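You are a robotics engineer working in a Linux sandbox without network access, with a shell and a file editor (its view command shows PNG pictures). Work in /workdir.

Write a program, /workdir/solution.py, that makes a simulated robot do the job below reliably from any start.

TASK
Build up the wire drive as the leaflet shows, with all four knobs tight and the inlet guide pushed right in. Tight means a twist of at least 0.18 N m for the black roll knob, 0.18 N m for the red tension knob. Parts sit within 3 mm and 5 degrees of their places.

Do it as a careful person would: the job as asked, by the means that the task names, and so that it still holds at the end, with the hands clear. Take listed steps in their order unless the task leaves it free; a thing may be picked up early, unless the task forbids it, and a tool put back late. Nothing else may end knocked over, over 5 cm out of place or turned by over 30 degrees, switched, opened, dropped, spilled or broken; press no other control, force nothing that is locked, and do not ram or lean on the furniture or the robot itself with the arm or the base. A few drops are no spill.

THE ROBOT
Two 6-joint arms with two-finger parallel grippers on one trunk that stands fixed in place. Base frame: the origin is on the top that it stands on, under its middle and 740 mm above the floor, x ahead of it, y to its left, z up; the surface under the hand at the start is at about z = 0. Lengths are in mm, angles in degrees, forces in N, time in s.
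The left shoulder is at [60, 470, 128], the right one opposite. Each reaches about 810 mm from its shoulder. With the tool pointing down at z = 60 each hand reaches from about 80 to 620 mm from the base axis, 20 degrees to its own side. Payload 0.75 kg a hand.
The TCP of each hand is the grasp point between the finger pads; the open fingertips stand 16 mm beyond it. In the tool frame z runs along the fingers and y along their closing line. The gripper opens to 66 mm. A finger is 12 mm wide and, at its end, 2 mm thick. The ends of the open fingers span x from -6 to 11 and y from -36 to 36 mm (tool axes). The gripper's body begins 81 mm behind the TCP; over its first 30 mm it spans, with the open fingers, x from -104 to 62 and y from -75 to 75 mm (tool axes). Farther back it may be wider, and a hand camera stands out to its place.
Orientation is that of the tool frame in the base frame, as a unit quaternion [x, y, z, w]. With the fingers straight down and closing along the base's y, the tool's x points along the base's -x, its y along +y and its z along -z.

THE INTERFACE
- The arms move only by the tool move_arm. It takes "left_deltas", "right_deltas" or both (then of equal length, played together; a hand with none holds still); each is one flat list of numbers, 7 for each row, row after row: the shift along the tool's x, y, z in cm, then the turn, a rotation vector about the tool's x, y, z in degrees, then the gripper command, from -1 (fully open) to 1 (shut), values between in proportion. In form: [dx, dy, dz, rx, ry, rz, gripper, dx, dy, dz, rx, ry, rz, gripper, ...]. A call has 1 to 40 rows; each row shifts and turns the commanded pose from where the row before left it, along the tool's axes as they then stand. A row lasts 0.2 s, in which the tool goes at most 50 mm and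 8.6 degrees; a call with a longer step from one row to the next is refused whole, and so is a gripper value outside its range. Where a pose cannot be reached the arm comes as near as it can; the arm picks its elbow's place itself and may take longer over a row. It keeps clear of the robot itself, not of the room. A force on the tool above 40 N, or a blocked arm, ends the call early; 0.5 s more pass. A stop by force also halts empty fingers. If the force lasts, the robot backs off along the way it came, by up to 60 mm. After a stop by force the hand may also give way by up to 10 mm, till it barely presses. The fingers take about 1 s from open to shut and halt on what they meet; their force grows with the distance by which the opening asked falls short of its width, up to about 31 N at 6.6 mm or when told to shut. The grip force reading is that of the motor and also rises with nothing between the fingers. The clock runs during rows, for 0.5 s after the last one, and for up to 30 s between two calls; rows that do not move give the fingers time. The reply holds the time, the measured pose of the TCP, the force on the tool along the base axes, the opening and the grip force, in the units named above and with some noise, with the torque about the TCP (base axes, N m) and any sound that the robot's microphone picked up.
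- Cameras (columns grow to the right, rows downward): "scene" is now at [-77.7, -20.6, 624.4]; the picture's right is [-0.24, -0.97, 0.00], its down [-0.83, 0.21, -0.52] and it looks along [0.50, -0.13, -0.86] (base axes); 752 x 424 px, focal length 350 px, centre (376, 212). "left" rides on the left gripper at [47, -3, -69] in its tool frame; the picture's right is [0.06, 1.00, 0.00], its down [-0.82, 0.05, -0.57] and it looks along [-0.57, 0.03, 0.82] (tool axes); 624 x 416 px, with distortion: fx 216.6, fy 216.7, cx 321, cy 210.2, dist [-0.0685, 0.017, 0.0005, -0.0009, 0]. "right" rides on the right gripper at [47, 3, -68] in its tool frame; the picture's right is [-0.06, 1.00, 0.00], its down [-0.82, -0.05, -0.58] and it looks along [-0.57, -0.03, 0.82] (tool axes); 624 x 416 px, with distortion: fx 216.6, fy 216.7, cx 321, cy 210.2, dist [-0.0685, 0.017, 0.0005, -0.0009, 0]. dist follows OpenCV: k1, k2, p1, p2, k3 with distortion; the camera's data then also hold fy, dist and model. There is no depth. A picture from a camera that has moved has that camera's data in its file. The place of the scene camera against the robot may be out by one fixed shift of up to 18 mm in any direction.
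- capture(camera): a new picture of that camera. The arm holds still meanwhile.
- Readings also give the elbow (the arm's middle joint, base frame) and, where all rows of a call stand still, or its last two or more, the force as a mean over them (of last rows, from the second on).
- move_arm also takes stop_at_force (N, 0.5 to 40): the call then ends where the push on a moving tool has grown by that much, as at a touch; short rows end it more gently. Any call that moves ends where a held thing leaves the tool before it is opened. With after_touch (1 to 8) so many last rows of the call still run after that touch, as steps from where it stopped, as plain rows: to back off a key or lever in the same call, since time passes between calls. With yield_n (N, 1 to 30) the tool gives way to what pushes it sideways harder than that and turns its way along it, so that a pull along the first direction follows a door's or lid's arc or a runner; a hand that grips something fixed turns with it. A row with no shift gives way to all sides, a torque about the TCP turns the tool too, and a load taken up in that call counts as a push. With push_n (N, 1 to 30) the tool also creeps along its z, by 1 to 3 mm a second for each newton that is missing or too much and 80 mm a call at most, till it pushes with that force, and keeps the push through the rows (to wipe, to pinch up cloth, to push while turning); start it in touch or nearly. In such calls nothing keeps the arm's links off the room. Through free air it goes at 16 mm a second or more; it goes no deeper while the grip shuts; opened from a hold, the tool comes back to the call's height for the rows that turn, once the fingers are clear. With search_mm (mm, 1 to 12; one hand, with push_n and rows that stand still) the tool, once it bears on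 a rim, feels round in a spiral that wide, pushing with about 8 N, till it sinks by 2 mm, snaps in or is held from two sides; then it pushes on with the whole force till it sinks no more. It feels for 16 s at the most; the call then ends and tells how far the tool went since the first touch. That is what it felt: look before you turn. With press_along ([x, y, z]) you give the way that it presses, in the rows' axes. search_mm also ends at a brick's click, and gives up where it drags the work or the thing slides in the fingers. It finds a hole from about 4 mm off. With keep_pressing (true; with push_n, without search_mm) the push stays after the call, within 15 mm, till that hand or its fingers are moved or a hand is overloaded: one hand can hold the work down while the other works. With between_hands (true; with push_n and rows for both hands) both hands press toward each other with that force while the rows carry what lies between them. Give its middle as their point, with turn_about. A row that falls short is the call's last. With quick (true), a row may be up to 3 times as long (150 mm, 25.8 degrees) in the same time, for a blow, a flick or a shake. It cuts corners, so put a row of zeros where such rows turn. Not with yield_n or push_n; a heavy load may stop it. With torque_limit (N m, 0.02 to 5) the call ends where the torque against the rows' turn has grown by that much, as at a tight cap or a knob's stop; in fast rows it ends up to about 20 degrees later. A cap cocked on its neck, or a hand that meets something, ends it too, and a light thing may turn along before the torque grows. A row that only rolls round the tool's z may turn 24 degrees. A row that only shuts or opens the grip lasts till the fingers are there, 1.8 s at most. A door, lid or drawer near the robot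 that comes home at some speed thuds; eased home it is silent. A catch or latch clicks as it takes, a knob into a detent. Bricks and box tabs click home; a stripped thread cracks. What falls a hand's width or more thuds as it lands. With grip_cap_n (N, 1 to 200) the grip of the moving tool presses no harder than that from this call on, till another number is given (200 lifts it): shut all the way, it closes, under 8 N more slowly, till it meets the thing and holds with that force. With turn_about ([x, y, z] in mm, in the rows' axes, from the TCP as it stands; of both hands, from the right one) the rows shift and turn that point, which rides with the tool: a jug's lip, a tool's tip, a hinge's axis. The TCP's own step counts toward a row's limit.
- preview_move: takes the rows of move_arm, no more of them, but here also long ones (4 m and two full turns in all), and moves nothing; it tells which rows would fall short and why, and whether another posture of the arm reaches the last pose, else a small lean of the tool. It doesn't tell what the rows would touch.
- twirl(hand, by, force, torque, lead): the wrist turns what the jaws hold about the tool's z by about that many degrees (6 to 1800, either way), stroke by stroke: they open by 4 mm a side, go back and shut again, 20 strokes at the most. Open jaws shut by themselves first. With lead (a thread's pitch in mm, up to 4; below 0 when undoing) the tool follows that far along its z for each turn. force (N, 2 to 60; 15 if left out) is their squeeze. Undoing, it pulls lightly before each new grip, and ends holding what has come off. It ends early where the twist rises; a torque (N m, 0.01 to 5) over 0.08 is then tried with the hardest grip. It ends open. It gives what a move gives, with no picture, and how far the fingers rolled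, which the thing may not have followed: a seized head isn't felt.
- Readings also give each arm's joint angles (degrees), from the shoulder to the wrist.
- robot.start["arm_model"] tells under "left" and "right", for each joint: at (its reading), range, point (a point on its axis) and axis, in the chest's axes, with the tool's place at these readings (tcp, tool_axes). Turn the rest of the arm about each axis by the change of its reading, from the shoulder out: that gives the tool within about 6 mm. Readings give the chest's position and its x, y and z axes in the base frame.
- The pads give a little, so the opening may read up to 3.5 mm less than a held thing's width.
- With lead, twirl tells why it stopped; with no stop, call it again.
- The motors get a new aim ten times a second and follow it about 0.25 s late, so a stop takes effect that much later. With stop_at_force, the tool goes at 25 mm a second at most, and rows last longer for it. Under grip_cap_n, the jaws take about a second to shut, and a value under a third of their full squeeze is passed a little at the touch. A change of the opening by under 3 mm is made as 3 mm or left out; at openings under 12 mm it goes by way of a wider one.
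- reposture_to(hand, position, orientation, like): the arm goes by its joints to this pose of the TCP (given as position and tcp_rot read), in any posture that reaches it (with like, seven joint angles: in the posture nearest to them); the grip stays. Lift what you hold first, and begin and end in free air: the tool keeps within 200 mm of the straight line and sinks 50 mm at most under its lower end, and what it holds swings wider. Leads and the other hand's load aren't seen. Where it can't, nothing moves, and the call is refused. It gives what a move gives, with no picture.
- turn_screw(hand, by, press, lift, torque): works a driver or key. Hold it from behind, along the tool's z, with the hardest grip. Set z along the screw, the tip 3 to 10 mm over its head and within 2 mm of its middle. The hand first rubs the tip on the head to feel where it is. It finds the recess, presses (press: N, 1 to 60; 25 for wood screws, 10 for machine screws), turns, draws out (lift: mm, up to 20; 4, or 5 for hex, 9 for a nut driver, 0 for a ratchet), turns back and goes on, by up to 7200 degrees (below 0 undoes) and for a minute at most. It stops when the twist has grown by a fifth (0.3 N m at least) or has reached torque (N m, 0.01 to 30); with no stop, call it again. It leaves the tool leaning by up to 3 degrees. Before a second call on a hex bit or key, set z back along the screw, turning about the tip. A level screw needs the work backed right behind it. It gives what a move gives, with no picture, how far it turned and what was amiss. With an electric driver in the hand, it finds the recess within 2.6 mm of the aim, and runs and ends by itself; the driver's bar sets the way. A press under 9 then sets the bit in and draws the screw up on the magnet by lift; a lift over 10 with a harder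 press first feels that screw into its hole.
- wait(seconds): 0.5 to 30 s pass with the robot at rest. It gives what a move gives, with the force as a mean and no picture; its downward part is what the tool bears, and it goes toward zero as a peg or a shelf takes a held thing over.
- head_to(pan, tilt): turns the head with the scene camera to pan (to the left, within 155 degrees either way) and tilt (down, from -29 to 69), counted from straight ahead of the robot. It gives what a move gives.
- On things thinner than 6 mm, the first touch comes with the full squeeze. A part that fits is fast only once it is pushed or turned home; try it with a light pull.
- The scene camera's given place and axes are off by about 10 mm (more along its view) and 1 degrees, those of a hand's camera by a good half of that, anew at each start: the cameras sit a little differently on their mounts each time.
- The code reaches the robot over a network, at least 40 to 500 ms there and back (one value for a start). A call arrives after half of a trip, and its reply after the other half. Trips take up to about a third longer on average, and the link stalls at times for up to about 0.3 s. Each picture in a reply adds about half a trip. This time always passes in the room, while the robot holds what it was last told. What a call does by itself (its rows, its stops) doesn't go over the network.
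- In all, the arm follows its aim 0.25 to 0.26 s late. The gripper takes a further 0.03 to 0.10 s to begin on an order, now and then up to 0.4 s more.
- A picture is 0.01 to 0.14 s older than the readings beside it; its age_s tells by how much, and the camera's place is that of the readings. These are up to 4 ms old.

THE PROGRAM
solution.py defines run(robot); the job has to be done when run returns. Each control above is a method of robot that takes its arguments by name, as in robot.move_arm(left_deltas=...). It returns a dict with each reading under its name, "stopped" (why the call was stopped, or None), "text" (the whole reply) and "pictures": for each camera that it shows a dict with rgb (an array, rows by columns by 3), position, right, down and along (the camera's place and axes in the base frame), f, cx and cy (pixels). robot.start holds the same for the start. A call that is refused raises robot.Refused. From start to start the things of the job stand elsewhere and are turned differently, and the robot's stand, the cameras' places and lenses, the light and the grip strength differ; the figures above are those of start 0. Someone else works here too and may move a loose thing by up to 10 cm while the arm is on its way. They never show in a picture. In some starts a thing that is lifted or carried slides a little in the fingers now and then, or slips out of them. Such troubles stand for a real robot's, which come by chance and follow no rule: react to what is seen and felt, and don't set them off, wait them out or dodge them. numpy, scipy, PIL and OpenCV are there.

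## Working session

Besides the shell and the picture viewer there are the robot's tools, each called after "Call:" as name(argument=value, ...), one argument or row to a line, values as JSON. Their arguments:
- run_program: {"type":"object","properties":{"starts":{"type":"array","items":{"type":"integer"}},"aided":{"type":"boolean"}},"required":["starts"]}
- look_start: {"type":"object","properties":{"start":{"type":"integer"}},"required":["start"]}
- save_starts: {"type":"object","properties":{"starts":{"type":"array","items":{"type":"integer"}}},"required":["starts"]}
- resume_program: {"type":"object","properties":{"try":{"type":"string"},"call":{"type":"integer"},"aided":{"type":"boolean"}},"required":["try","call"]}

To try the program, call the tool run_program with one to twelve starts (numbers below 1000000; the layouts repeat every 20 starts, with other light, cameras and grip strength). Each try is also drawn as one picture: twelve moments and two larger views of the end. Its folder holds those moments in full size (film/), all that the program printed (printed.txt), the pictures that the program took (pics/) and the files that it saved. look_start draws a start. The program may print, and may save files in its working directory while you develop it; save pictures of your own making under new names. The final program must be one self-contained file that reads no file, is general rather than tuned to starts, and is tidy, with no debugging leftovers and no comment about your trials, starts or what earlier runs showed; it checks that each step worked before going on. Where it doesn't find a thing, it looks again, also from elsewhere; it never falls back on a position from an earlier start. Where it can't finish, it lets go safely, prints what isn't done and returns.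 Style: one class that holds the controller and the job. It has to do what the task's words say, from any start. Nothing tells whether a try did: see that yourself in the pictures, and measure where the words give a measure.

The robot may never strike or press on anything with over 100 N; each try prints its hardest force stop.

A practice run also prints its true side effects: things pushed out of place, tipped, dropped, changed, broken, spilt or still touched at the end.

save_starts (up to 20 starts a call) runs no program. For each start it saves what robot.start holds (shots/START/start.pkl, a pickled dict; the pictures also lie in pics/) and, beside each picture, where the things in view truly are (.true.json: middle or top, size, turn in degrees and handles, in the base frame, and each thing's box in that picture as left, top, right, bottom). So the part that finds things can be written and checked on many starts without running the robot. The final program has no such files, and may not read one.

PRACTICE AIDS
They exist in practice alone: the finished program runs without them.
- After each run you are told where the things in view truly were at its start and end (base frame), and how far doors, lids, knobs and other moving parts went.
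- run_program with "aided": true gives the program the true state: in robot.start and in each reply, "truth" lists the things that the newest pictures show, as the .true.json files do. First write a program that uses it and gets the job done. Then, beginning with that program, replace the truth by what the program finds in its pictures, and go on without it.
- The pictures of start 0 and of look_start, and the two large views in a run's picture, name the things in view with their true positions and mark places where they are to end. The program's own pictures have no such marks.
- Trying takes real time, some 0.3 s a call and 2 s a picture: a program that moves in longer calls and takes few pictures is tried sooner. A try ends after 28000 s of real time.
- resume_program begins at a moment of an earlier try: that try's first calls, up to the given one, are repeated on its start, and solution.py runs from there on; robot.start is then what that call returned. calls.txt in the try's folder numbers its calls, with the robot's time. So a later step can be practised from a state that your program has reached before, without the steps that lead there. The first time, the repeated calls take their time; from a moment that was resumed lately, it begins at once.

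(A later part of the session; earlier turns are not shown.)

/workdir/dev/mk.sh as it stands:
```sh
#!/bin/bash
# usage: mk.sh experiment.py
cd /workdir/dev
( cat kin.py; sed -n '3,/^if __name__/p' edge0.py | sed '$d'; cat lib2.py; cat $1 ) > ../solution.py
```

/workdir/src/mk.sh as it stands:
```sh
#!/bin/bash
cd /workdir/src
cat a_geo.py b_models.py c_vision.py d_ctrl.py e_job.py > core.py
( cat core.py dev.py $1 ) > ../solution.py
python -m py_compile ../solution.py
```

```bash
cd /workdir; ls; ls src; wc -l src/*.py; cat mk.sh; cat src/a_geo.py
```

```text
__pycache__
dev
pics
runs
shots
solution.py
src
start0
v
a_geo.py
b_models.py
c_vision.py
col.py
core.py
d_ctrl.py
dev.py
du.py
e2.py
e3.py
e4.py
e5.py
e6.py
e_job.py
lay.py
mk.sh
pm.py
t.py
   258 src/a_geo.py
   124 src/b_models.py
   258 src/c_vision.py
    28 src/col.py
  1312 src/core.py
   312 src/d_ctrl.py
    45 src/dev.py
    64 src/du.py
    22 src/e2.py
    26 src/e3.py
    34 src/e4.py
    12 src/e5.py
     1 src/e6.py
   360 src/e_job.py
    27 src/lay.py
    28 src/pm.py
    27 src/t.py
  2938 total
"""Builds up the wire drive in the order of its leaflet.

Lengths are in mm and angles in degrees. A pose is a 4 x 4 matrix.
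"""
import cv2
import numpy as np
from scipy.spatial.transform import Rotation

# ---------------------------------------------------------------- poses


def twist(d):
    """The pose of a shift (first three numbers) and a rotation vector (last three)."""
    pose = np.eye(4)
    pose[:3, :3] = cv2.Rodrigues(np.radians(np.asarray(d[3:], float)))[0]
    pose[:3, 3] = d[:3]
    return pose


def untwist(pose):
    return np.r_[pose[:3, 3], Rotation.from_matrix(pose[:3, :3]).as_rotvec(degrees=True)]


def shift(x=0.0, y=0.0, z=0.0):
    pose = np.eye(4)
    pose[:3, 3] = x, y, z
    return pose


def turn(axis, angle):
    i, j = {'x': (1, 2), 'y': (2, 0), 'z': (0, 1)}[axis]
    pose = np.eye(4)
    pose[i, i] = pose[j, j] = np.cos(np.radians(angle))
    pose[j, i] = np.sin(np.radians(angle))
    pose[i, j] = -pose[j, i]
    return pose


def inv(pose):
    return np.linalg.inv(pose)


def apply(pose, points):
    return np.asarray(points, float) @ pose[:3, :3].T + pose[:3, 3]


def unit(v):
    return v / (np.linalg.norm(v, axis=-1, keepdims=True) + 1e-12)


def wrap(angle, period=360):
    return (angle + period / 2) % period - period / 2


def yaw_of(pose):
    return np.degrees(np.arctan2(pose[1, 0] - pose[0, 1], pose[0, 0] + pose[1, 1]))


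def tilt_of(pose):
    return np.degrees(np.arccos(np.clip(pose[2, 2], -1, 1)))


def spread(*deviations):
    return np.diag(np.square(np.array(deviations, float)))


def spread_at(covariance, pose):
    """The same doubt, told in a frame that has that pose in the first."""
    slopes = np.transpose([untwist(inv(pose) @ twist(d) @ pose) / 0.01 for d in np.eye(6) * 0.01])
    return slopes @ covariance @ slopes.T


def levelled(pose):
    return shift(*pose[:3, 3]) @ turn('z', yaw_of(pose))


def apart(a, b):
    return np.linalg.norm(a[:3, 3] - b[:3, 3])


# ---------------------------------------------------------------- the arms

SIDE = {'left': -1, 'right': 1}
UPPER_ARM, FOREARM, HAND_LENGTH, ELBOW_BEND = 305.9, 300.0, 199.7, 11.31
JOINT_LOW = np.array([-175, -104, 2, -175, -105, -175.0])
JOINT_HIGH = np.array([79, 70, 152, 175, 126, 175.0])  # Beyond these the arm meets its own base.
DOWN = turn('y', 180)
OTHER = {'left': 'right', 'right': 'left'}
CAMERA_MOUNT = {'left': twist([47.3, -2.9, -67.8, -28.075, -26.413, 83.595]),
                'right': twist([46.95, 2.5, -68.2, -26.872, -28.505, 90.184])}


def shoulder(hand):
    return np.array([60, -470 * SIDE[hand], 128.0])


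def forward(hand, q):
    """The tool's pose at the joint angles q."""
    s = SIDE[hand]
    return (shift(*shoulder(hand)) @ turn('z', s * q[0]) @ turn('y', q[1] + ELBOW_BEND)
            @ shift(z=UPPER_ARM) @ turn('y', q[2] - 90 - ELBOW_BEND) @ shift(FOREARM)
            @ turn('x', s * q[3]) @ turn('y', q[4]) @ turn('x', s * q[5])
            @ shift(HAND_LENGTH) @ turn('y', 90))


def joints(hand, pose):
    """The joint angles, elbow up, for a pose of the tool; None if it is too far away."""
    s = SIDE[hand]
    wrist = pose[:3, 3] - pose[:3, 2] * HAND_LENGTH - shoulder(hand)
    d = np.linalg.norm(wrist)
    if not 60 < d < UPPER_ARM + FOREARM - 0.2:
        return None
    waist = np.degrees(np.arctan2(wrist[1], wrist[0]))
    lift = np.degrees(np.arccos((UPPER_ARM ** 2 + d * d - FOREARM ** 2) / (2 * UPPER_ARM * d)))
    inner = np.degrees(np.arccos((UPPER_ARM ** 2 + FOREARM ** 2 - d * d) / (2 * UPPER_ARM * FOREARM)))
    q1 = 90 - np.degrees(np.arcsin(wrist[2] / d)) - lift - ELBOW_BEND
    q2 = 180 - inner + ELBOW_BEND
    m = (turn('z', waist) @ turn('y', q1 + q2 - 90)).T @ pose @ turn('y', -90)
    q3, q4, q5 = np.degrees([np.arctan2(m[1, 0], -m[2, 0]), np.arccos(np.clip(m[0, 0], -1, 1)),
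                             np.arctan2(m[0, 1], m[0, 2])])
    return np.array([s * waist, q1, q2, s * q3, q4, s * q5])


def motor_aim(hand, q, lag):
    """The commanded pose at which the joints rest at q; lag (-1 to 1) is their place within friction."""
    reach = np.hypot(*(forward(hand, q)[:2, 3] - shoulder(hand)[:2]))
    friction = np.array([0.1, 0.15 + 0.0013 * reach, 0.38, 0.2, 0.25, 0.18])
    sag = np.array([0, friction[1] + 0.2, 0.45, 0, 0, 0])
    return forward(hand, q - sag - lag * friction)


# ---------------------------------------------------------------- shapes
#
# A shape is a list of convex solids. Each solid carries marks: points on its edges, by which it is
# found in a picture. A mark is a row of: point (3), direction (3), the normals of the two faces
# that meet there (3 + 3), the edge's rounding, and its weight as an outline and as a crease.


def marks_along(a, b, n1, n2, rounding=0.0, weights=(1, 0.5), step=2.5, trim=1.5):
    a, b = np.array(a, float), np.array(b, float)
    length = np.linalg.norm(b - a) - 2 * trim
    count = max(1, int(length / step))
    points = a + np.outer(trim + length * (np.arange(count) + 0.5) / count, unit(b - a))
    return np.c_[points, np.tile(np.r_[unit(b - a), n1, n2, rounding, weights], (count, 1))]


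def marks_around(radius, z, face, side, rounding=0.0, weights=(1, 0.5), centre=(0, 0)):
    """Marks on a circle where a face (+1 up, -1 down) meets a wall (side 1) or just ends (side 0)."""
    count = max(12, int(radius * 3.5))
    angle = np.arange(count) * 2 * np.pi / count
    out = np.c_[np.cos(angle), np.sin(angle), 0 * angle]
    up = np.tile([0, 0, face], (count, 1))
    points = out * (radius - rounding) + [*centre, z - face * rounding]
    return np.c_[points, np.cross([0, 0, 1], out), up, out if side else up,
                 np.tile([rounding, *weights], (count, 1))]


def prism(outline, z0, z1, colour, at=np.eye(4), rounding=0.0, weights=(1, 0.5), holes=(), step=2.5):
    """An upright prism on an anticlockwise outline, with holes (x, y, radius) in its top."""
    outline = np.array(outline, float)
    along = unit(np.roll(outline, -1, 0) - outline)
    normals = np.c_[along[:, 1], -along[:, 0], 0 * along[:, 0]]
    before = np.roll(normals, 1, 0)
    corners = np.c_[outline, 0 * along[:, 0]]
    core = corners - rounding * (normals + before) / (1 + (normals * before).sum(1))[:, None]
    low, high = core + [0, 0, z0 + rounding], core + [0, 0, z1 - rounding]
    marks = [marks_around(r, z1, 1, 0, weights=(0, 1), centre=(x, y)) for x, y, r in holes]
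    for i, normal in enumerate(normals):
        j = (i + 1) % len(normals)
        marks += [marks_along(low[i], high[i], before[i], normal, rounding, weights, step),
                  marks_along(high[i], high[j], [0, 0, 1], normal, rounding, weights, step),
                  marks_along(low[i], low[j], [0, 0, -1], normal, rounding, weights, step)]
    rim = np.linspace(corners, np.roll(corners, -1, 0), 4, endpoint=False).reshape(-1, 3)
    return dict(at=at, colour=colour, marks=np.vstack(marks), z=(z0, z1), corners=corners, rim=rim, holes=holes,
                normals=normals, offsets=(normals * corners).sum(1), slack=0.3 + 0.35 * rounding)


def box(x, y, z, colour, **options):
    return prism([(x[0], y[0]), (x[1], y[0]), (x[1], y[1]), (x[0], y[1])], *z, colour, **options)


def rod(radius, z0, z1, colour, at=np.eye(4), show='side top foot', rounding=0.0, holes=(), weight=1.0):
    """An upright cylinder; show names the edges that are sharp enough to be looked for."""
    marks = [np.zeros((0, 15))] + [marks_around(r, z1, 1, 0, weights=(0, 1)) for r in holes]
    if 'top' in show:
        marks.append(marks_around(radius, z1, 1, 1, rounding, (weight, weight / 2)))
    if 'foot' in show:
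        marks.append(marks_around(radius, z0, -1, 1, rounding, (weight, 0)))
    rim = np.array([turn('z', angle)[:3, 0] * radius for angle in range(0, 360, 30)])
    return dict(at=at, colour=colour, marks=np.vstack(marks), z=(z0, z1), radius=radius, rim=rim,
                holes=[(0, 0, r) for r in holes], side=weight * ('side' in show), slack=0.3 + 0.35 * rounding)


def placed(shape, pose):
    return [dict(solid, at=pose @ solid['at']) for solid in shape]


def hull(shape):
    """Points on the upper and lower rims of the shape's solids."""
    return np.vstack([apply(solid['at'], solid['rim'] + [0, 0, z]) for solid in shape for z in solid['z']])


def solid_edges(solid, eye):
    """Points, directions, outward normals (zero on creases) and weights of the edges facing the eye."""
    eye = apply(inv(solid['at']), eye)
    m = solid['marks']
    a, b = (((eye - m[:, :3]) * m[:, i:i + 3]).sum(1, keepdims=True) for i in (6, 9))
    crease = (a > 0) & (b > 0)
    normals = unit(np.where(crease, m[:, 6:9] + m[:, 9:12], abs(b) * m[:, 6:9] + abs(a) * m[:, 9:12]))
    weights = np.where(crease, m[:, 14:], m[:, 13:14] * ((a > 0) | (b > 0)))
    rows = [np.c_[m[:, :3] + m[:, 12:13] * normals, m[:, 3:6], normals * ~crease, weights]]
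    if solid.get('side') and np.hypot(*eye[:2]) > 1.2 * solid['radius']:
        z = np.arange(solid['z'][0] + 1.5, solid['z'][1] - 1, 2)
        for sign in (-1, 1):
            angle = np.arctan2(eye[1], eye[0]) + sign * np.arccos(solid['radius'] / np.hypot(*eye[:2]))
            out = np.array([np.cos(angle), np.sin(angle), 0])
            rows.append(np.c_[out * solid['radius'] + np.outer(z, [0, 0, 1]),
                              np.tile(np.r_[0, 0, 1, out, solid['side']], (len(z), 1))])
    rows = np.vstack(rows)
    rows = rows[rows[:, 9] > 0]
    axes = solid['at'][:3, :3].T
    return np.c_[apply(solid['at'], rows[:, :3]), rows[:, 3:6] @ axes, rows[:, 6:9] @ axes, rows[:, 9]]


def ray_entry(solid, eye, points, grow=0.0):
    """Where the rays from the eye (0) to the points (1) enter the solid; inf where they miss it."""
    back = inv(solid['at'])
    eye = apply(back, eye)
    rays = apply(back, points) - eye + 1e-9
    ends = (np.array(solid['z']) + [-grow, grow] - eye[2]) / rays[:, 2:]
    enter, leave = ends.min(1), ends.max(1)
    if 'radius' in solid:
        a, b = (rays[:, :2] ** 2).sum(1), rays[:, :2] @ eye[:2]
        root = np.sqrt(np.maximum(b * b - a * (eye[:2] @ eye[:2] - (solid['radius'] + grow) ** 2), 0))
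        enter, leave = np.maximum(enter, (-b - root) / a), np.minimum(leave, (-b + root) / a)
    else:
        rate = rays @ solid['normals'].T
        cuts = (solid['offsets'] + grow - solid['normals'] @ eye) / rate
        enter = np.maximum(enter, np.where(rate < 0, cuts, -np.inf).max(1))
        leave = np.minimum(leave, np.where(rate > 0, cuts, np.inf).min(1))
    return np.where((enter < leave) & (leave > 0), enter, np.inf)


def gap_to(shape, points):
    """The distance of each point from the shape, below zero inside it."""
    gaps = np.full(len(points), np.inf)
    for solid in shape:
        p = apply(inv(solid['at']), points)
        if 'radius' in solid:
            across = np.hypot(p[:, 0], p[:, 1]) - solid['radius']
        else:
            across = (p @ solid['normals'].T - solid['offsets']).max(1)
        along = np.maximum(solid['z'][0] - p[:, 2], p[:, 2] - solid['z'][1])
        outside = np.hypot(np.maximum(across, 0), np.maximum(along, 0))
        gaps = np.minimum(gaps, outside + np.minimum(np.maximum(across, along), 0))
    return gaps

cat: mk.sh: No such file or directory
```

```bash
cd /workdir; cat src/b_models.py
```

```text
# ---------------------------------------------------------------- the drive and its parts
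#
# The drive's frame lies on the table under the two dowels, x toward the motor and y along the wire.
# A part's frame lies in the plane on which it stands, turned as it is to sit on the drive.

ALONG_X, ALONG_Y = turn('y', 90), turn('x', -90)
PLATE = box((-65, 70), (-100, 100), (40, 50), 'grey', rounding=2.7, weights=(1, 0), step=3)
BLOCKS = [box((-13, 13), (-11, 11), (47, 81), 'grey', at=shift(0, y), rounding=0.8, step=3) for y in (87, -87)]
DRIVE = [PLATE, *BLOCKS,
         rod(21, 50, 63, 'grey', shift(-35), show=''),
         rod(3.9, -125, -69, 'brass', shift(z=69) @ ALONG_Y, show='side'),
         box((-60, 65), (-92, 92), (0, 41), 'blue', weights=(0, 0)),
         box((-12, 12), (-114, 114), (0, 7), 'black', weights=(0, 0)),
         rod(23, 60, 131, 'black', shift(0, -20, 24) @ ALONG_X, show='')]
for sign in (1, -1):
    DRIVE += [rod(8.9, 50, 52, 'grey', shift(-20.5, 40 * sign), show='top', weight=0.6),
              rod(4.9, 52, 74, 'grey', shift(-20.5, 40 * sign), show='side'),
              rod(4, 74, 84, 'grey', shift(-20.5, 40 * sign), show='side'),
              rod(2.4, 50, 60.5, 'grey', shift(0, 9 * sign), show='side foot'),
              rod(3.9, 50, 73.5, 'grey', shift(44, 17 * sign), show='side foot'),
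              rod(3.9, 50, 81, 'grey', shift(44, 63 * sign), show='side foot')]
LEAFLET = [box((0, 4), (-215, 215), (0, 330), 'white', at=turn('y', 35))]

LYING = shift(z=8) @ turn('x', 90)
HEXAGON = [(9.15 * np.cos(a), 9.15 * np.sin(a)) for a in np.arange(6) * np.pi / 3]
SHAPES = {
    'centre guide': [box((-7.9, 7.9), (-16.9, 16.9), (0, 33.9), 'white', rounding=0.7, step=2)],
    'gear': [rod(20.9, 0, 10.9, 'steel', weight=0.3), rod(10.8, 10.9, 23, 'steel', show='side top', holes=[5.1])],
    'feed roll': [rod(19.9, 0, 13.7, 'blue', rounding=0.3, holes=[11.45])],
    'black knob': [rod(14.4, 5.3, 16, 'black', weight=0.4), rod(13.2, 16, 20, 'black', show='top'),
                   rod(9, 0, 5.3, 'black', show='')],
    'pressure arm': [box((-11.9, 11.9), (-33.9, 33.9), (0, 22), 'light', rounding=0.4,
                         holes=[(0, 23, 4.2), (0, -23, 4.2)]),
                     rod(14.9, 12.5, 25.7, 'black', shift(-27.3), show='side top', rounding=0.5),
                     rod(5, 25.7, 27.5, 'light', shift(-27.3), show='top'),
                     box((-37.6, -11.9), (-11.8, 11.8), (0, 12.5), 'light', weights=(0.4, 0))],
    'red knob': [rod(13, 5.3, 23.8, 'red', weight=0.4), rod(11.3, 23.8, 28, 'red', show='top'),
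                 rod(9, 0, 5.3, 'red', show='')],
    'inlet guide': [prism(HEXAGON, -18, 0, 'brass', LYING, rounding=0.1, step=1.5),
                    rod(3.8, 0, 23, 'brass', LYING, show='side'), rod(2.1, 23, 28.8, 'brass', LYING, show='top')],
}
PERIOD = dict.fromkeys(SHAPES, 0) | {'centre guide': 180, 'pressure arm': 360, 'inlet guide': 360}

# The fingers' edges in the tool frame, for the finger on the +y side of a shut gripper.
FINGER_EDGES = [((5, 0, 16.56), (0, 0, 16.44), (0, -1, 1)),
                ((-3.81, 0.57, 10), (-18.32, 4.62, -30), (-1, -1, 0)),
                ((9.34, 3.84, 12), (14.1, 14.43, -12), (1, 0.3, 0))]
FINGER_OUTLINE = [(8.4, 0, 16.6), (8.4, 1.9, 16.6), (14.1, 14.4, -12), (14.1, 40, -12), (14.1, 90, -12),
                  (-30, 70, -60), (-31, 8.1, -65), (-18.3, 4.6, -30), (-1.5, 0, 16.5)]


# Sections of a finger: z, from x, to x, thickness.
FINGER_SECTIONS = [(-70, -25, 25, 27), (-45, -28, 28, 27), (-25, -16.5, 18, 20), (-12, -12, 14, 14.4),
                   (0, -7.4, 11.7, 9.1), (8, -4.6, 10, 5.6), (16.5, -1.5, 8.4, 2)]
FINGERTIPS = shift(3.4, 0, 16.5)


def hand_points(opening):
    """Points on the hand's surface in the tool frame, and the room that each should be given."""
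    sections = np.array(FINGER_SECTIONS)
    points = []
    for z in (16.5, 12, 8, 4, 0, -6, -12, -18, -25, -35, -45, -58, -70):
        x0, x1, thick = (np.interp(z, sections[:, 0], column) for column in sections.T[1:])
        points += [(x, side * (opening / 2 + y), z) for x in np.linspace(x0, x1, 3)
                   for y in (0.1 * (16.5 - z), thick) for side in (1, -1)]
    points += [(x, y, -81) for x in (-35, 0, 35) for y in range(-75, 76, 25)]
    points += [(x, y, z) for x in (-104, -70) for y in (-30, 0, 30) for z in (-81, -125)]
    points += [(x, y, z) for x, z in ((42, -58), (68, -60), (68, -85)) for y in (-15, 15)]
    points = np.array(points, float)
    return points, np.interp(points[:, 2], (-80, 16.5), (8, 0))


def grip_at(x, y, z, heading, pitch, tips=FINGERTIPS):
    """A part's pose in the tool frame, held with the fingertips at that point of it."""
    lifted = shift(x, y, z + 5 * abs(np.sin(np.radians(pitch))))
    return inv(lifted @ turn('z', heading) @ turn('y', pitch) @ DOWN @ inv(tips))


def grips(x, y, z, headings, width, cost=0.0):
    return [dict(pose=grip_at(x, y, z, heading, pitch), width=width, cost=cost + (pitch / 20) ** 2, fits=pitch > -30)
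            for heading in headings for pitch in (0, -12, -24, -33, -41, 15)]


def knob_grips(z, width):
    """A knob is screwed on only when it is held on the axis of the wrist."""
    on_axis = dict(pose=grip_at(0, 0, z, 0, 0, shift(z=16.5)), width=width, cost=0, fits=True)
    return [on_axis] + [dict(grip, fits=False) for grip in grips(0, 0, z - 2, [0], width)]


# The ways to hold each part: its pose in the tool frame, its width there, a cost, and whether it can be fitted so.
GRIPS = {'centre guide': grips(0, 0, 17, [90], 15.8) + grips(0, 0, 17, [0], 33.8, 0.5),
         'gear': grips(0, 0, 12.5, [0], 21.6),
         'feed roll': grips(0, 0, 2.5, [0], 39.8),
         'black knob': knob_grips(9, 28.8),
         'pressure arm': grips(0, 25, 5, [90, 270], 23.8) + grips(0, -25, 5, [90, 270], 23.8),
         'red knob': knob_grips(11, 26),
         'inlet guide': grips(0, 11.5, 2.5, [90, 270], 18.3)}

# The leaflet's steps: the part, its seat on the drive, the way out of the seat, and how far along it the part comes free.
UP, LEFT = np.array([0, 0, 1.0]), np.array([0, 1.0, 0])
LIFT = 28 * UP
STEPS = [dict(kind=kind, seat=seat, out=out, depth=depth) for kind, seat, out, depth in [
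    ('centre guide', shift(z=50), UP, 10.5),
    *[('gear', shift(-20.5, y, 52), UP, 32) for y in (40, -40)],
    *[('feed roll', shift(-20.5, y, 63), UP, 12) for y in (40, -40)],
    *[('black knob', shift(-20.5, y, 75), UP, 9) for y in (40, -40)],
    *[('pressure arm', shift(44, y, 50), UP, 31) for y in (40, -40)],
    *[('red knob', shift(44, y, 72), UP, 9) for y in (63, -63)],
    ('inlet guide', shift(0, 98, 61), LEFT, 29)]]


def shape_of(part):
    return placed(SHAPES[part['kind']], part['pose'])


def middle_of(part):
    return hull(shape_of(part)).mean(0, keepdims=True)


def overlap(a, b):
    """Whether two sightings of parts claim the same piece of the table."""
    return min(gap_to(shape_of(a), middle_of(b))[0], gap_to(shape_of(b), middle_of(a))[0]) < 4
```

```bash
cd /workdir; cat src/c_vision.py
```

```text
# ---------------------------------------------------------------- pictures


def project(view, points):
    """Pixels of points given in the camera's frame."""
    depth = np.maximum(points[..., 2], 1)
    x, y = np.clip(points[..., 0] / depth, -2.2, 2.2), np.clip(points[..., 1] / depth, -2.2, 2.2)
    k1, k2, p1, p2, _ = view.get('dist', np.zeros(5))
    r = x * x + y * y
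    bulge = 1 + k1 * r + k2 * r * r
    u = x * bulge + 2 * p1 * x * y + p2 * (r + 2 * x * x)
    v = y * bulge + p1 * (r + 2 * y * y) + 2 * p2 * x * y
    return np.stack([view['f'] * u + view['cx'], view.get('fy', view['f']) * v + view['cy']], -1)


def lookup(image, pixels, outside=0):
    """The image's values at the nearest pixels."""
    u, v = np.round(pixels[..., 0]).astype(int), np.round(pixels[..., 1]).astype(int)
    inside = (u >= 3) & (u < image.shape[1] - 3) & (v >= 3) & (v < image.shape[0] - 3)
    values = image[v * inside, u * inside]
    values[~inside] = outside
    return values


def finger_mask(view, mount, width):
    """True where the fingers may fill the picture of their hand's camera."""
    mask = np.zeros(view['rgb'].shape[:2], np.uint8)
    corners = np.array(FINGER_OUTLINE) + [0, width / 2, 0]
    outline = np.linspace(corners, np.roll(corners, -1, 0), 6, axis=1).reshape(-1, 3)
    for sign in (1, -1):
        pixels = project(view, apply(inv(mount), outline * [1, sign, 1]))
        cv2.fillPoly(mask, [np.round(pixels).astype(np.int32)], 1)
    return cv2.dilate(mask, cv2.getStructuringElement(cv2.MORPH_ELLIPSE, (7, 7))) > 0


def finger_edges(width):
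    rows = [marks_along(a, b, out, out, step=1.5, trim=0) for a, b, out in FINGER_EDGES]
    rows = np.vstack(rows)[:, :10]
    rows[:, 1] += width / 2
    rows[:, 9] = 1
    return np.vstack([rows, rows * [1, -1, 1, 1, -1, 1, 1, -1, 1, 1]])


def edge_channels(rgb):
    image = cv2.GaussianBlur(rgb.astype(np.float32), (0, 0), 0.6)
    r, g, b = image.transpose(2, 0, 1)
    return np.dstack([image.mean(2), 1.5 * (r - b), 1.5 * (g - (r + b) / 2)])


def visible_edges(view, shape, pose, screens=()):
    """The shape's edges that the view can show; pose takes the shape to the camera's frame."""
    eye = inv(pose)[:3, 3]
    rows = np.vstack([solid_edges(solid, eye) for solid in shape])
    points = apply(pose, rows[:, :3])
    rows = rows[(points[:, 2] > 20) & lookup(view['free'], project(view, points))]
    for solid in shape:
        rows = rows[ray_entry(solid, eye, rows[:, :3], -solid['slack']) >= 1]
    for solid in screens:
        rows = rows[ray_entry(solid, eye, rows[:, :3], 1.5) >= 1]
    return rows


def find_edges(image, pixels, normals, reach, falling):
    """Offsets along the normals to the best edge within reach, and its strength (0 for none)."""
    steps = np.arange(-reach - 1.5, reach + 1.6, 0.5)
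    profile = 0
    for aside in (-1, 0, 1):
        start = pixels + aside * normals[:, ::-1] * [-1, 1]
        grid = (start[:, None] + normals[:, None] * steps[:, None]).astype(np.float32)
        samples = cv2.remap(image, grid, None, cv2.INTER_CUBIC, borderMode=cv2.BORDER_REPLICATE)
        profile = profile + samples.reshape(len(pixels), len(steps), -1) / 3
    slope = (profile[:, :-3] - profile[:, 3:]) / 1.5
    slope = np.maximum(slope[..., 0], 0) if falling else np.linalg.norm(slope, axis=2)
    places = steps[2:-3] + 0.25
    left, middle, right = slope[:, :-2], slope[:, 1:-1], slope[:, 2:]
    peak = (middle > left) & (middle >= right) & (middle > 4)
    score = peak * middle ** 0.7 * np.exp(-0.5 * (places / (0.6 * reach)) ** 2)
    best = np.arange(len(pixels)), score.argmax(1)
    fine = 0.25 * (left - right)[best] / np.minimum((left - 2 * middle + right)[best], -1e-6)
    return (places[best[1]] + fine) * peak[best], middle[best] * peak[best]


def fit_edges(view, edges_at, prior, covariance, coarse=(), fine=(4, 2.5, 2, 2), likeness=None, start=None):
    """Moves a shape from its prior pose (camera frame) till its edges lie on those of the picture.

    The coarse passes look for the outline only, where the likeness image falls. Returns the pose, its
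    covariance and the share of the edges that the picture bears out.
    """
    pose = prior if start is None else start
    stiffness = np.linalg.inv(covariance)
    information, share = stiffness, 0.0
    for number, reach in enumerate((*coarse, *fine)):
        rough = number < len(coarse)
        rows = edges_at(pose)
        if rough:
            rows = rows[rows[:, 6:9].any(1)]
        if len(rows) < 8:
            return prior, covariance, 0.0
        points = rows[:, :3]
        pixels = project(view, apply(pose, points))
        along = unit(project(view, apply(pose, points + 0.1 * rows[:, 3:6])) - pixels)
        normals = along[:, ::-1] * [-1, 1]
        outward = project(view, apply(pose, points + 0.1 * rows[:, 6:9])) - pixels
        normals[(normals * outward).sum(1) < 0] *= -1
        offsets, strength = find_edges(likeness if rough else view['edges'], pixels, normals, reach, rough)
        found = pixels + normals * offsets[:, None]
        for step in range(5):
            errors = [((project(view, apply(pose @ twist(d), points)) - found) * normals).sum(1)
                      for d in np.eye(7, 6, -1) * 0.01]
            error, slopes = errors[0], (np.array(errors[1:]) - errors[0]).T / 0.01
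            scale = max(0.6, 0.5 * reach / (step + 1))
            weights = rows[:, 9] * np.minimum(strength / 12, 1) / (1.5 * scale * (1 + (error / scale) ** 2)) ** 2
            information = slopes.T @ (slopes * weights[:, None]) + stiffness
            pull = slopes.T @ (weights * error) + stiffness @ untwist(inv(prior) @ pose)
            pose = pose @ twist(-np.linalg.solve(information, pull))
        share = np.average((strength > 0) & (abs(error) < 0.8), weights=rows[:, 9])
    return pose, np.linalg.inv(information), share


# Warmth, greenness and lightness of each material against the table's wood: the means, then the spreads.
# Walls look warmer and darker than tops, because the table lights them.
MATERIALS = {'wood': (0, 0, -0.1, 0.1, 0.035, 0.5), 'white': (-0.47, -0.04, 0.52, 0.14, 0.06, 0.2),
             'light': (-0.5, -0.03, 0.12, 0.14, 0.06, 0.3), 'steel': (-0.48, -0.04, -0.12, 0.15, 0.06, 0.42),
             'black': (-0.42, -0.04, -1.05, 0.17, 0.06, 0.28), 'blue': (-1.4, -0.1, -0.45, 0.29, 0.08, 0.45),
             'red': (0.78, -0.55, -0.5, 0.3, 0.13, 0.4), 'brass': (0.2, 0.14, -0.3, 0.17, 0.055, 0.45)}
MATERIALS.update({name + ' wall': np.add(values, (0.16, 0.02, -0.3, 0.02, 0, 0.04))
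                  for name, values in MATERIALS.items() if name != 'wood'})


def tones(rgb):
    r, g, b = np.log(cv2.GaussianBlur(rgb.astype(np.float32), (0, 0), 0.7) + 6).transpose(2, 0, 1)
    return np.dstack([r - b, g - (r + b) / 2, (r + g + b) / 3])


def level_grid(step, height=0):
    """Points of a level plane over the table, in rows along y."""
    return np.mgrid[0:760:step, -480:480:step, height:height + 1].transpose(1, 2, 3, 0)[:, :, 0]


def seen_at(view, image, points):
    return lookup(image, project(view, apply(inv(view['pose']), points)))


def wood_tone(view):
    """The colour of the table in this picture."""
    points = level_grid(6)[15:80, 25:-25]
    seen = seen_at(view, tones(view['rgb']), points)[seen_at(view, view['free'], points)]
    return np.median(seen[abs(seen[:, 0] - np.percentile(seen[:, 0], 75)) < 0.15], axis=0)


def likenesses(rgb, wood):
    """For each material, an image (0 to 1) of how much more each pixel is like it than like the wood."""
    tone = (tones(rgb) - wood).astype(np.float32)
    odds = {name: np.exp(-0.5 * np.square((tone - np.float32(m[:3])) / np.float32(m[3:])).sum(2))
            for name, m in MATERIALS.items()}
    return {name: odd / (odd + (name != 'wood') * odds['wood'] + 0.05) for name, odd in odds.items()}


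def find_patch(view, material, height, inner, outer):
    """The pose of a level rectangle of that material with wood round it, and how well it matches."""
    grid = level_grid(2, height)
    votes = seen_at(view, (view['like'][material] - view['like']['wood']) * view['free'], grid)
    votes = cv2.copyMakeBorder(votes, *[120] * 4, cv2.BORDER_CONSTANT)
    best = np.eye(4), 0.0
    for yaw in range(-30, 31, 2):
        pattern = np.zeros((241, 241), np.float32)
        for (x0, x1, y), value in ((outer, -1), (inner, 1)):
            corners = apply(turn('z', yaw), [(x0, -y, 0), (x1, -y, 0), (x1, y, 0), (x0, y, 0)])
            cv2.fillPoly(pattern, [np.round(120 + corners[:, 1::-1] / 2).astype(np.int32)], value)
        _, score, _, (j, i) = cv2.minMaxLoc(cv2.matchTemplate(votes, pattern, cv2.TM_CCORR) / abs(pattern).sum())
        if score > best[1]:
            best = shift(*grid[i, j, :2]) @ turn('z', yaw), score
    return best


def find_drive(view):
    return find_patch(view, 'steel', 50, (-65, 70, 100), (-85, 90, 120))


def find_leaflet(view):
    return find_patch(view, 'white wall', 0, (0, 30, 215), (-25, 20, 235))


def covered(view, shape, grow):
    """True where the shape, grown by some pixels, lies in the picture."""
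    mask = np.zeros(view['free'].shape, np.uint8)
    for solid in shape:
        points = apply(inv(view['pose']), hull([solid]))
        if points[:, 2].max() > 20:
            outline = cv2.convexHull(np.round(project(view, points)).astype(np.int32))
            cv2.fillPoly(mask, [outline], 1)
            cv2.polylines(mask, [outline], True, 1, 2 * grow + 1)
    return mask > 0


def template(shape, eye):
    """Points on the shape as the eye sees it, by material; those listed as wood lie just round it."""
    corners = hull(shape)
    centre = (corners.min(0) + corners.max(0)) / 2
    size = np.linalg.norm(corners - centre, axis=1).max() + 8
    aims = centre + np.mgrid[-1:1:30j, -1:1:30j].reshape(2, -1).T @ np.linalg.svd([centre - eye])[2][1:] * size
    depths = np.array([[ray_entry(solid, eye, aims, grow) for solid in shape] for grow in (0, 1.5, 6)])
    inner, near, outer = depths.min(1)
    points = eye + (aims - eye) * np.minimum(np.where(np.isinf(inner), outer, inner), 9)[:, None]
    groups = [('wood', np.isfinite(outer) & np.isinf(near))]
    for solid, depth in zip(shape, depths[0]):
        hit = np.isfinite(depth) & (depth == inner)
        for x, y, radius in solid['holes']:
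            hit &= np.hypot(*(apply(inv(solid['at']), points)[:, :2] - (x, y)).T) > radius + 1
        top = points[:, 2] > hull([solid])[:, 2].max() - 1.5
        groups += [(solid['colour'], hit & top), (solid['colour'] + ' wall', hit & ~top)]
    return [(material, points[chosen]) for material, chosen in groups if chosen.any()]


def match(view, shape, moves):
    """How well (0 to 1) the colours bear out the shape after each of those shifts."""
    back = inv(view['pose'])
    found, seen, counts = np.zeros((3, 2, len(moves)))
    for material, points in template(shape, view['pose'][:3, 3]):
        pixels = project(view, apply(back, points + moves[:, None]))
        clear, ring = lookup(view['clear'], pixels), int(material == 'wood')
        found[ring] += (lookup(view['like'][material], pixels) * clear).sum(1)
        seen[ring] += clear.sum(1)
        counts[ring] += len(points)
    return np.prod((found + 0.6 * (counts - seen)) / np.maximum(counts, 1), axis=0) * (seen[0] > 0.45 * counts[0])


def best_match(view, kind, pose, reach, turns):
    """The pose near the given one, shifted along the table and turned, that best matches the colours."""
    score = 0.0
    for size, angles in ((reach, turns), (3, (0, -7, 7)), (1.5, (0, -3, 3))):
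        moves = np.mgrid[-1:1:7j, -1:1:7j, 0:1].reshape(3, -1).T * size
        centre = shift(*hull(placed(SHAPES[kind], pose)).mean(0))
        poses = [centre @ turn('z', angle) @ inv(centre) @ pose for angle in angles[:len(turns)]]
        scores = np.array([match(view, placed(SHAPES[kind], p), moves) for p in poses])
        i, j = np.unravel_index(scores.argmax(), scores.shape)
        pose, score = shift(*moves[j]) @ poses[i], scores[i, j]
        if score < 0.3:
            break
    return pose, score


def find_parts(view, kinds):
    """The kind, pose and score of each part of those kinds that stands on the table in this picture."""
    found, eye = [], view['pose'][:3, 3]
    for kind in kinds:
        corners = hull(SHAPES[kind])
        centre = corners.mean(0)
        grid = level_grid(3, centre[2])
        like = sum(view['like'][colour] for colour in {solid['colour'] for solid in SHAPES[kind]})
        like = seen_at(view, np.minimum(like, 1) * view['clear'], grid)
        size = np.sqrt(np.prod(np.ptp(corners, axis=0)[:2])) / 3
        blobs = cv2.GaussianBlur(like, (0, 0), 0.3 * size) - cv2.GaussianBlur(like, (0, 0), 0.9 * size)
        peaks = (blobs == cv2.dilate(blobs, np.ones((9, 9)))) & (blobs > 0.18)
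        for x, y, _ in grid[peaks & (np.linalg.norm(grid - eye, axis=2) < 2.5 * eye[2])]:
            turns = range(0, PERIOD[kind], 20) or [0]
            found.append((kind, *best_match(view, kind, shift(x - centre[0], y - centre[1]), 12, turns)))
    return [part for part in found if part[2] > 0.45]
```

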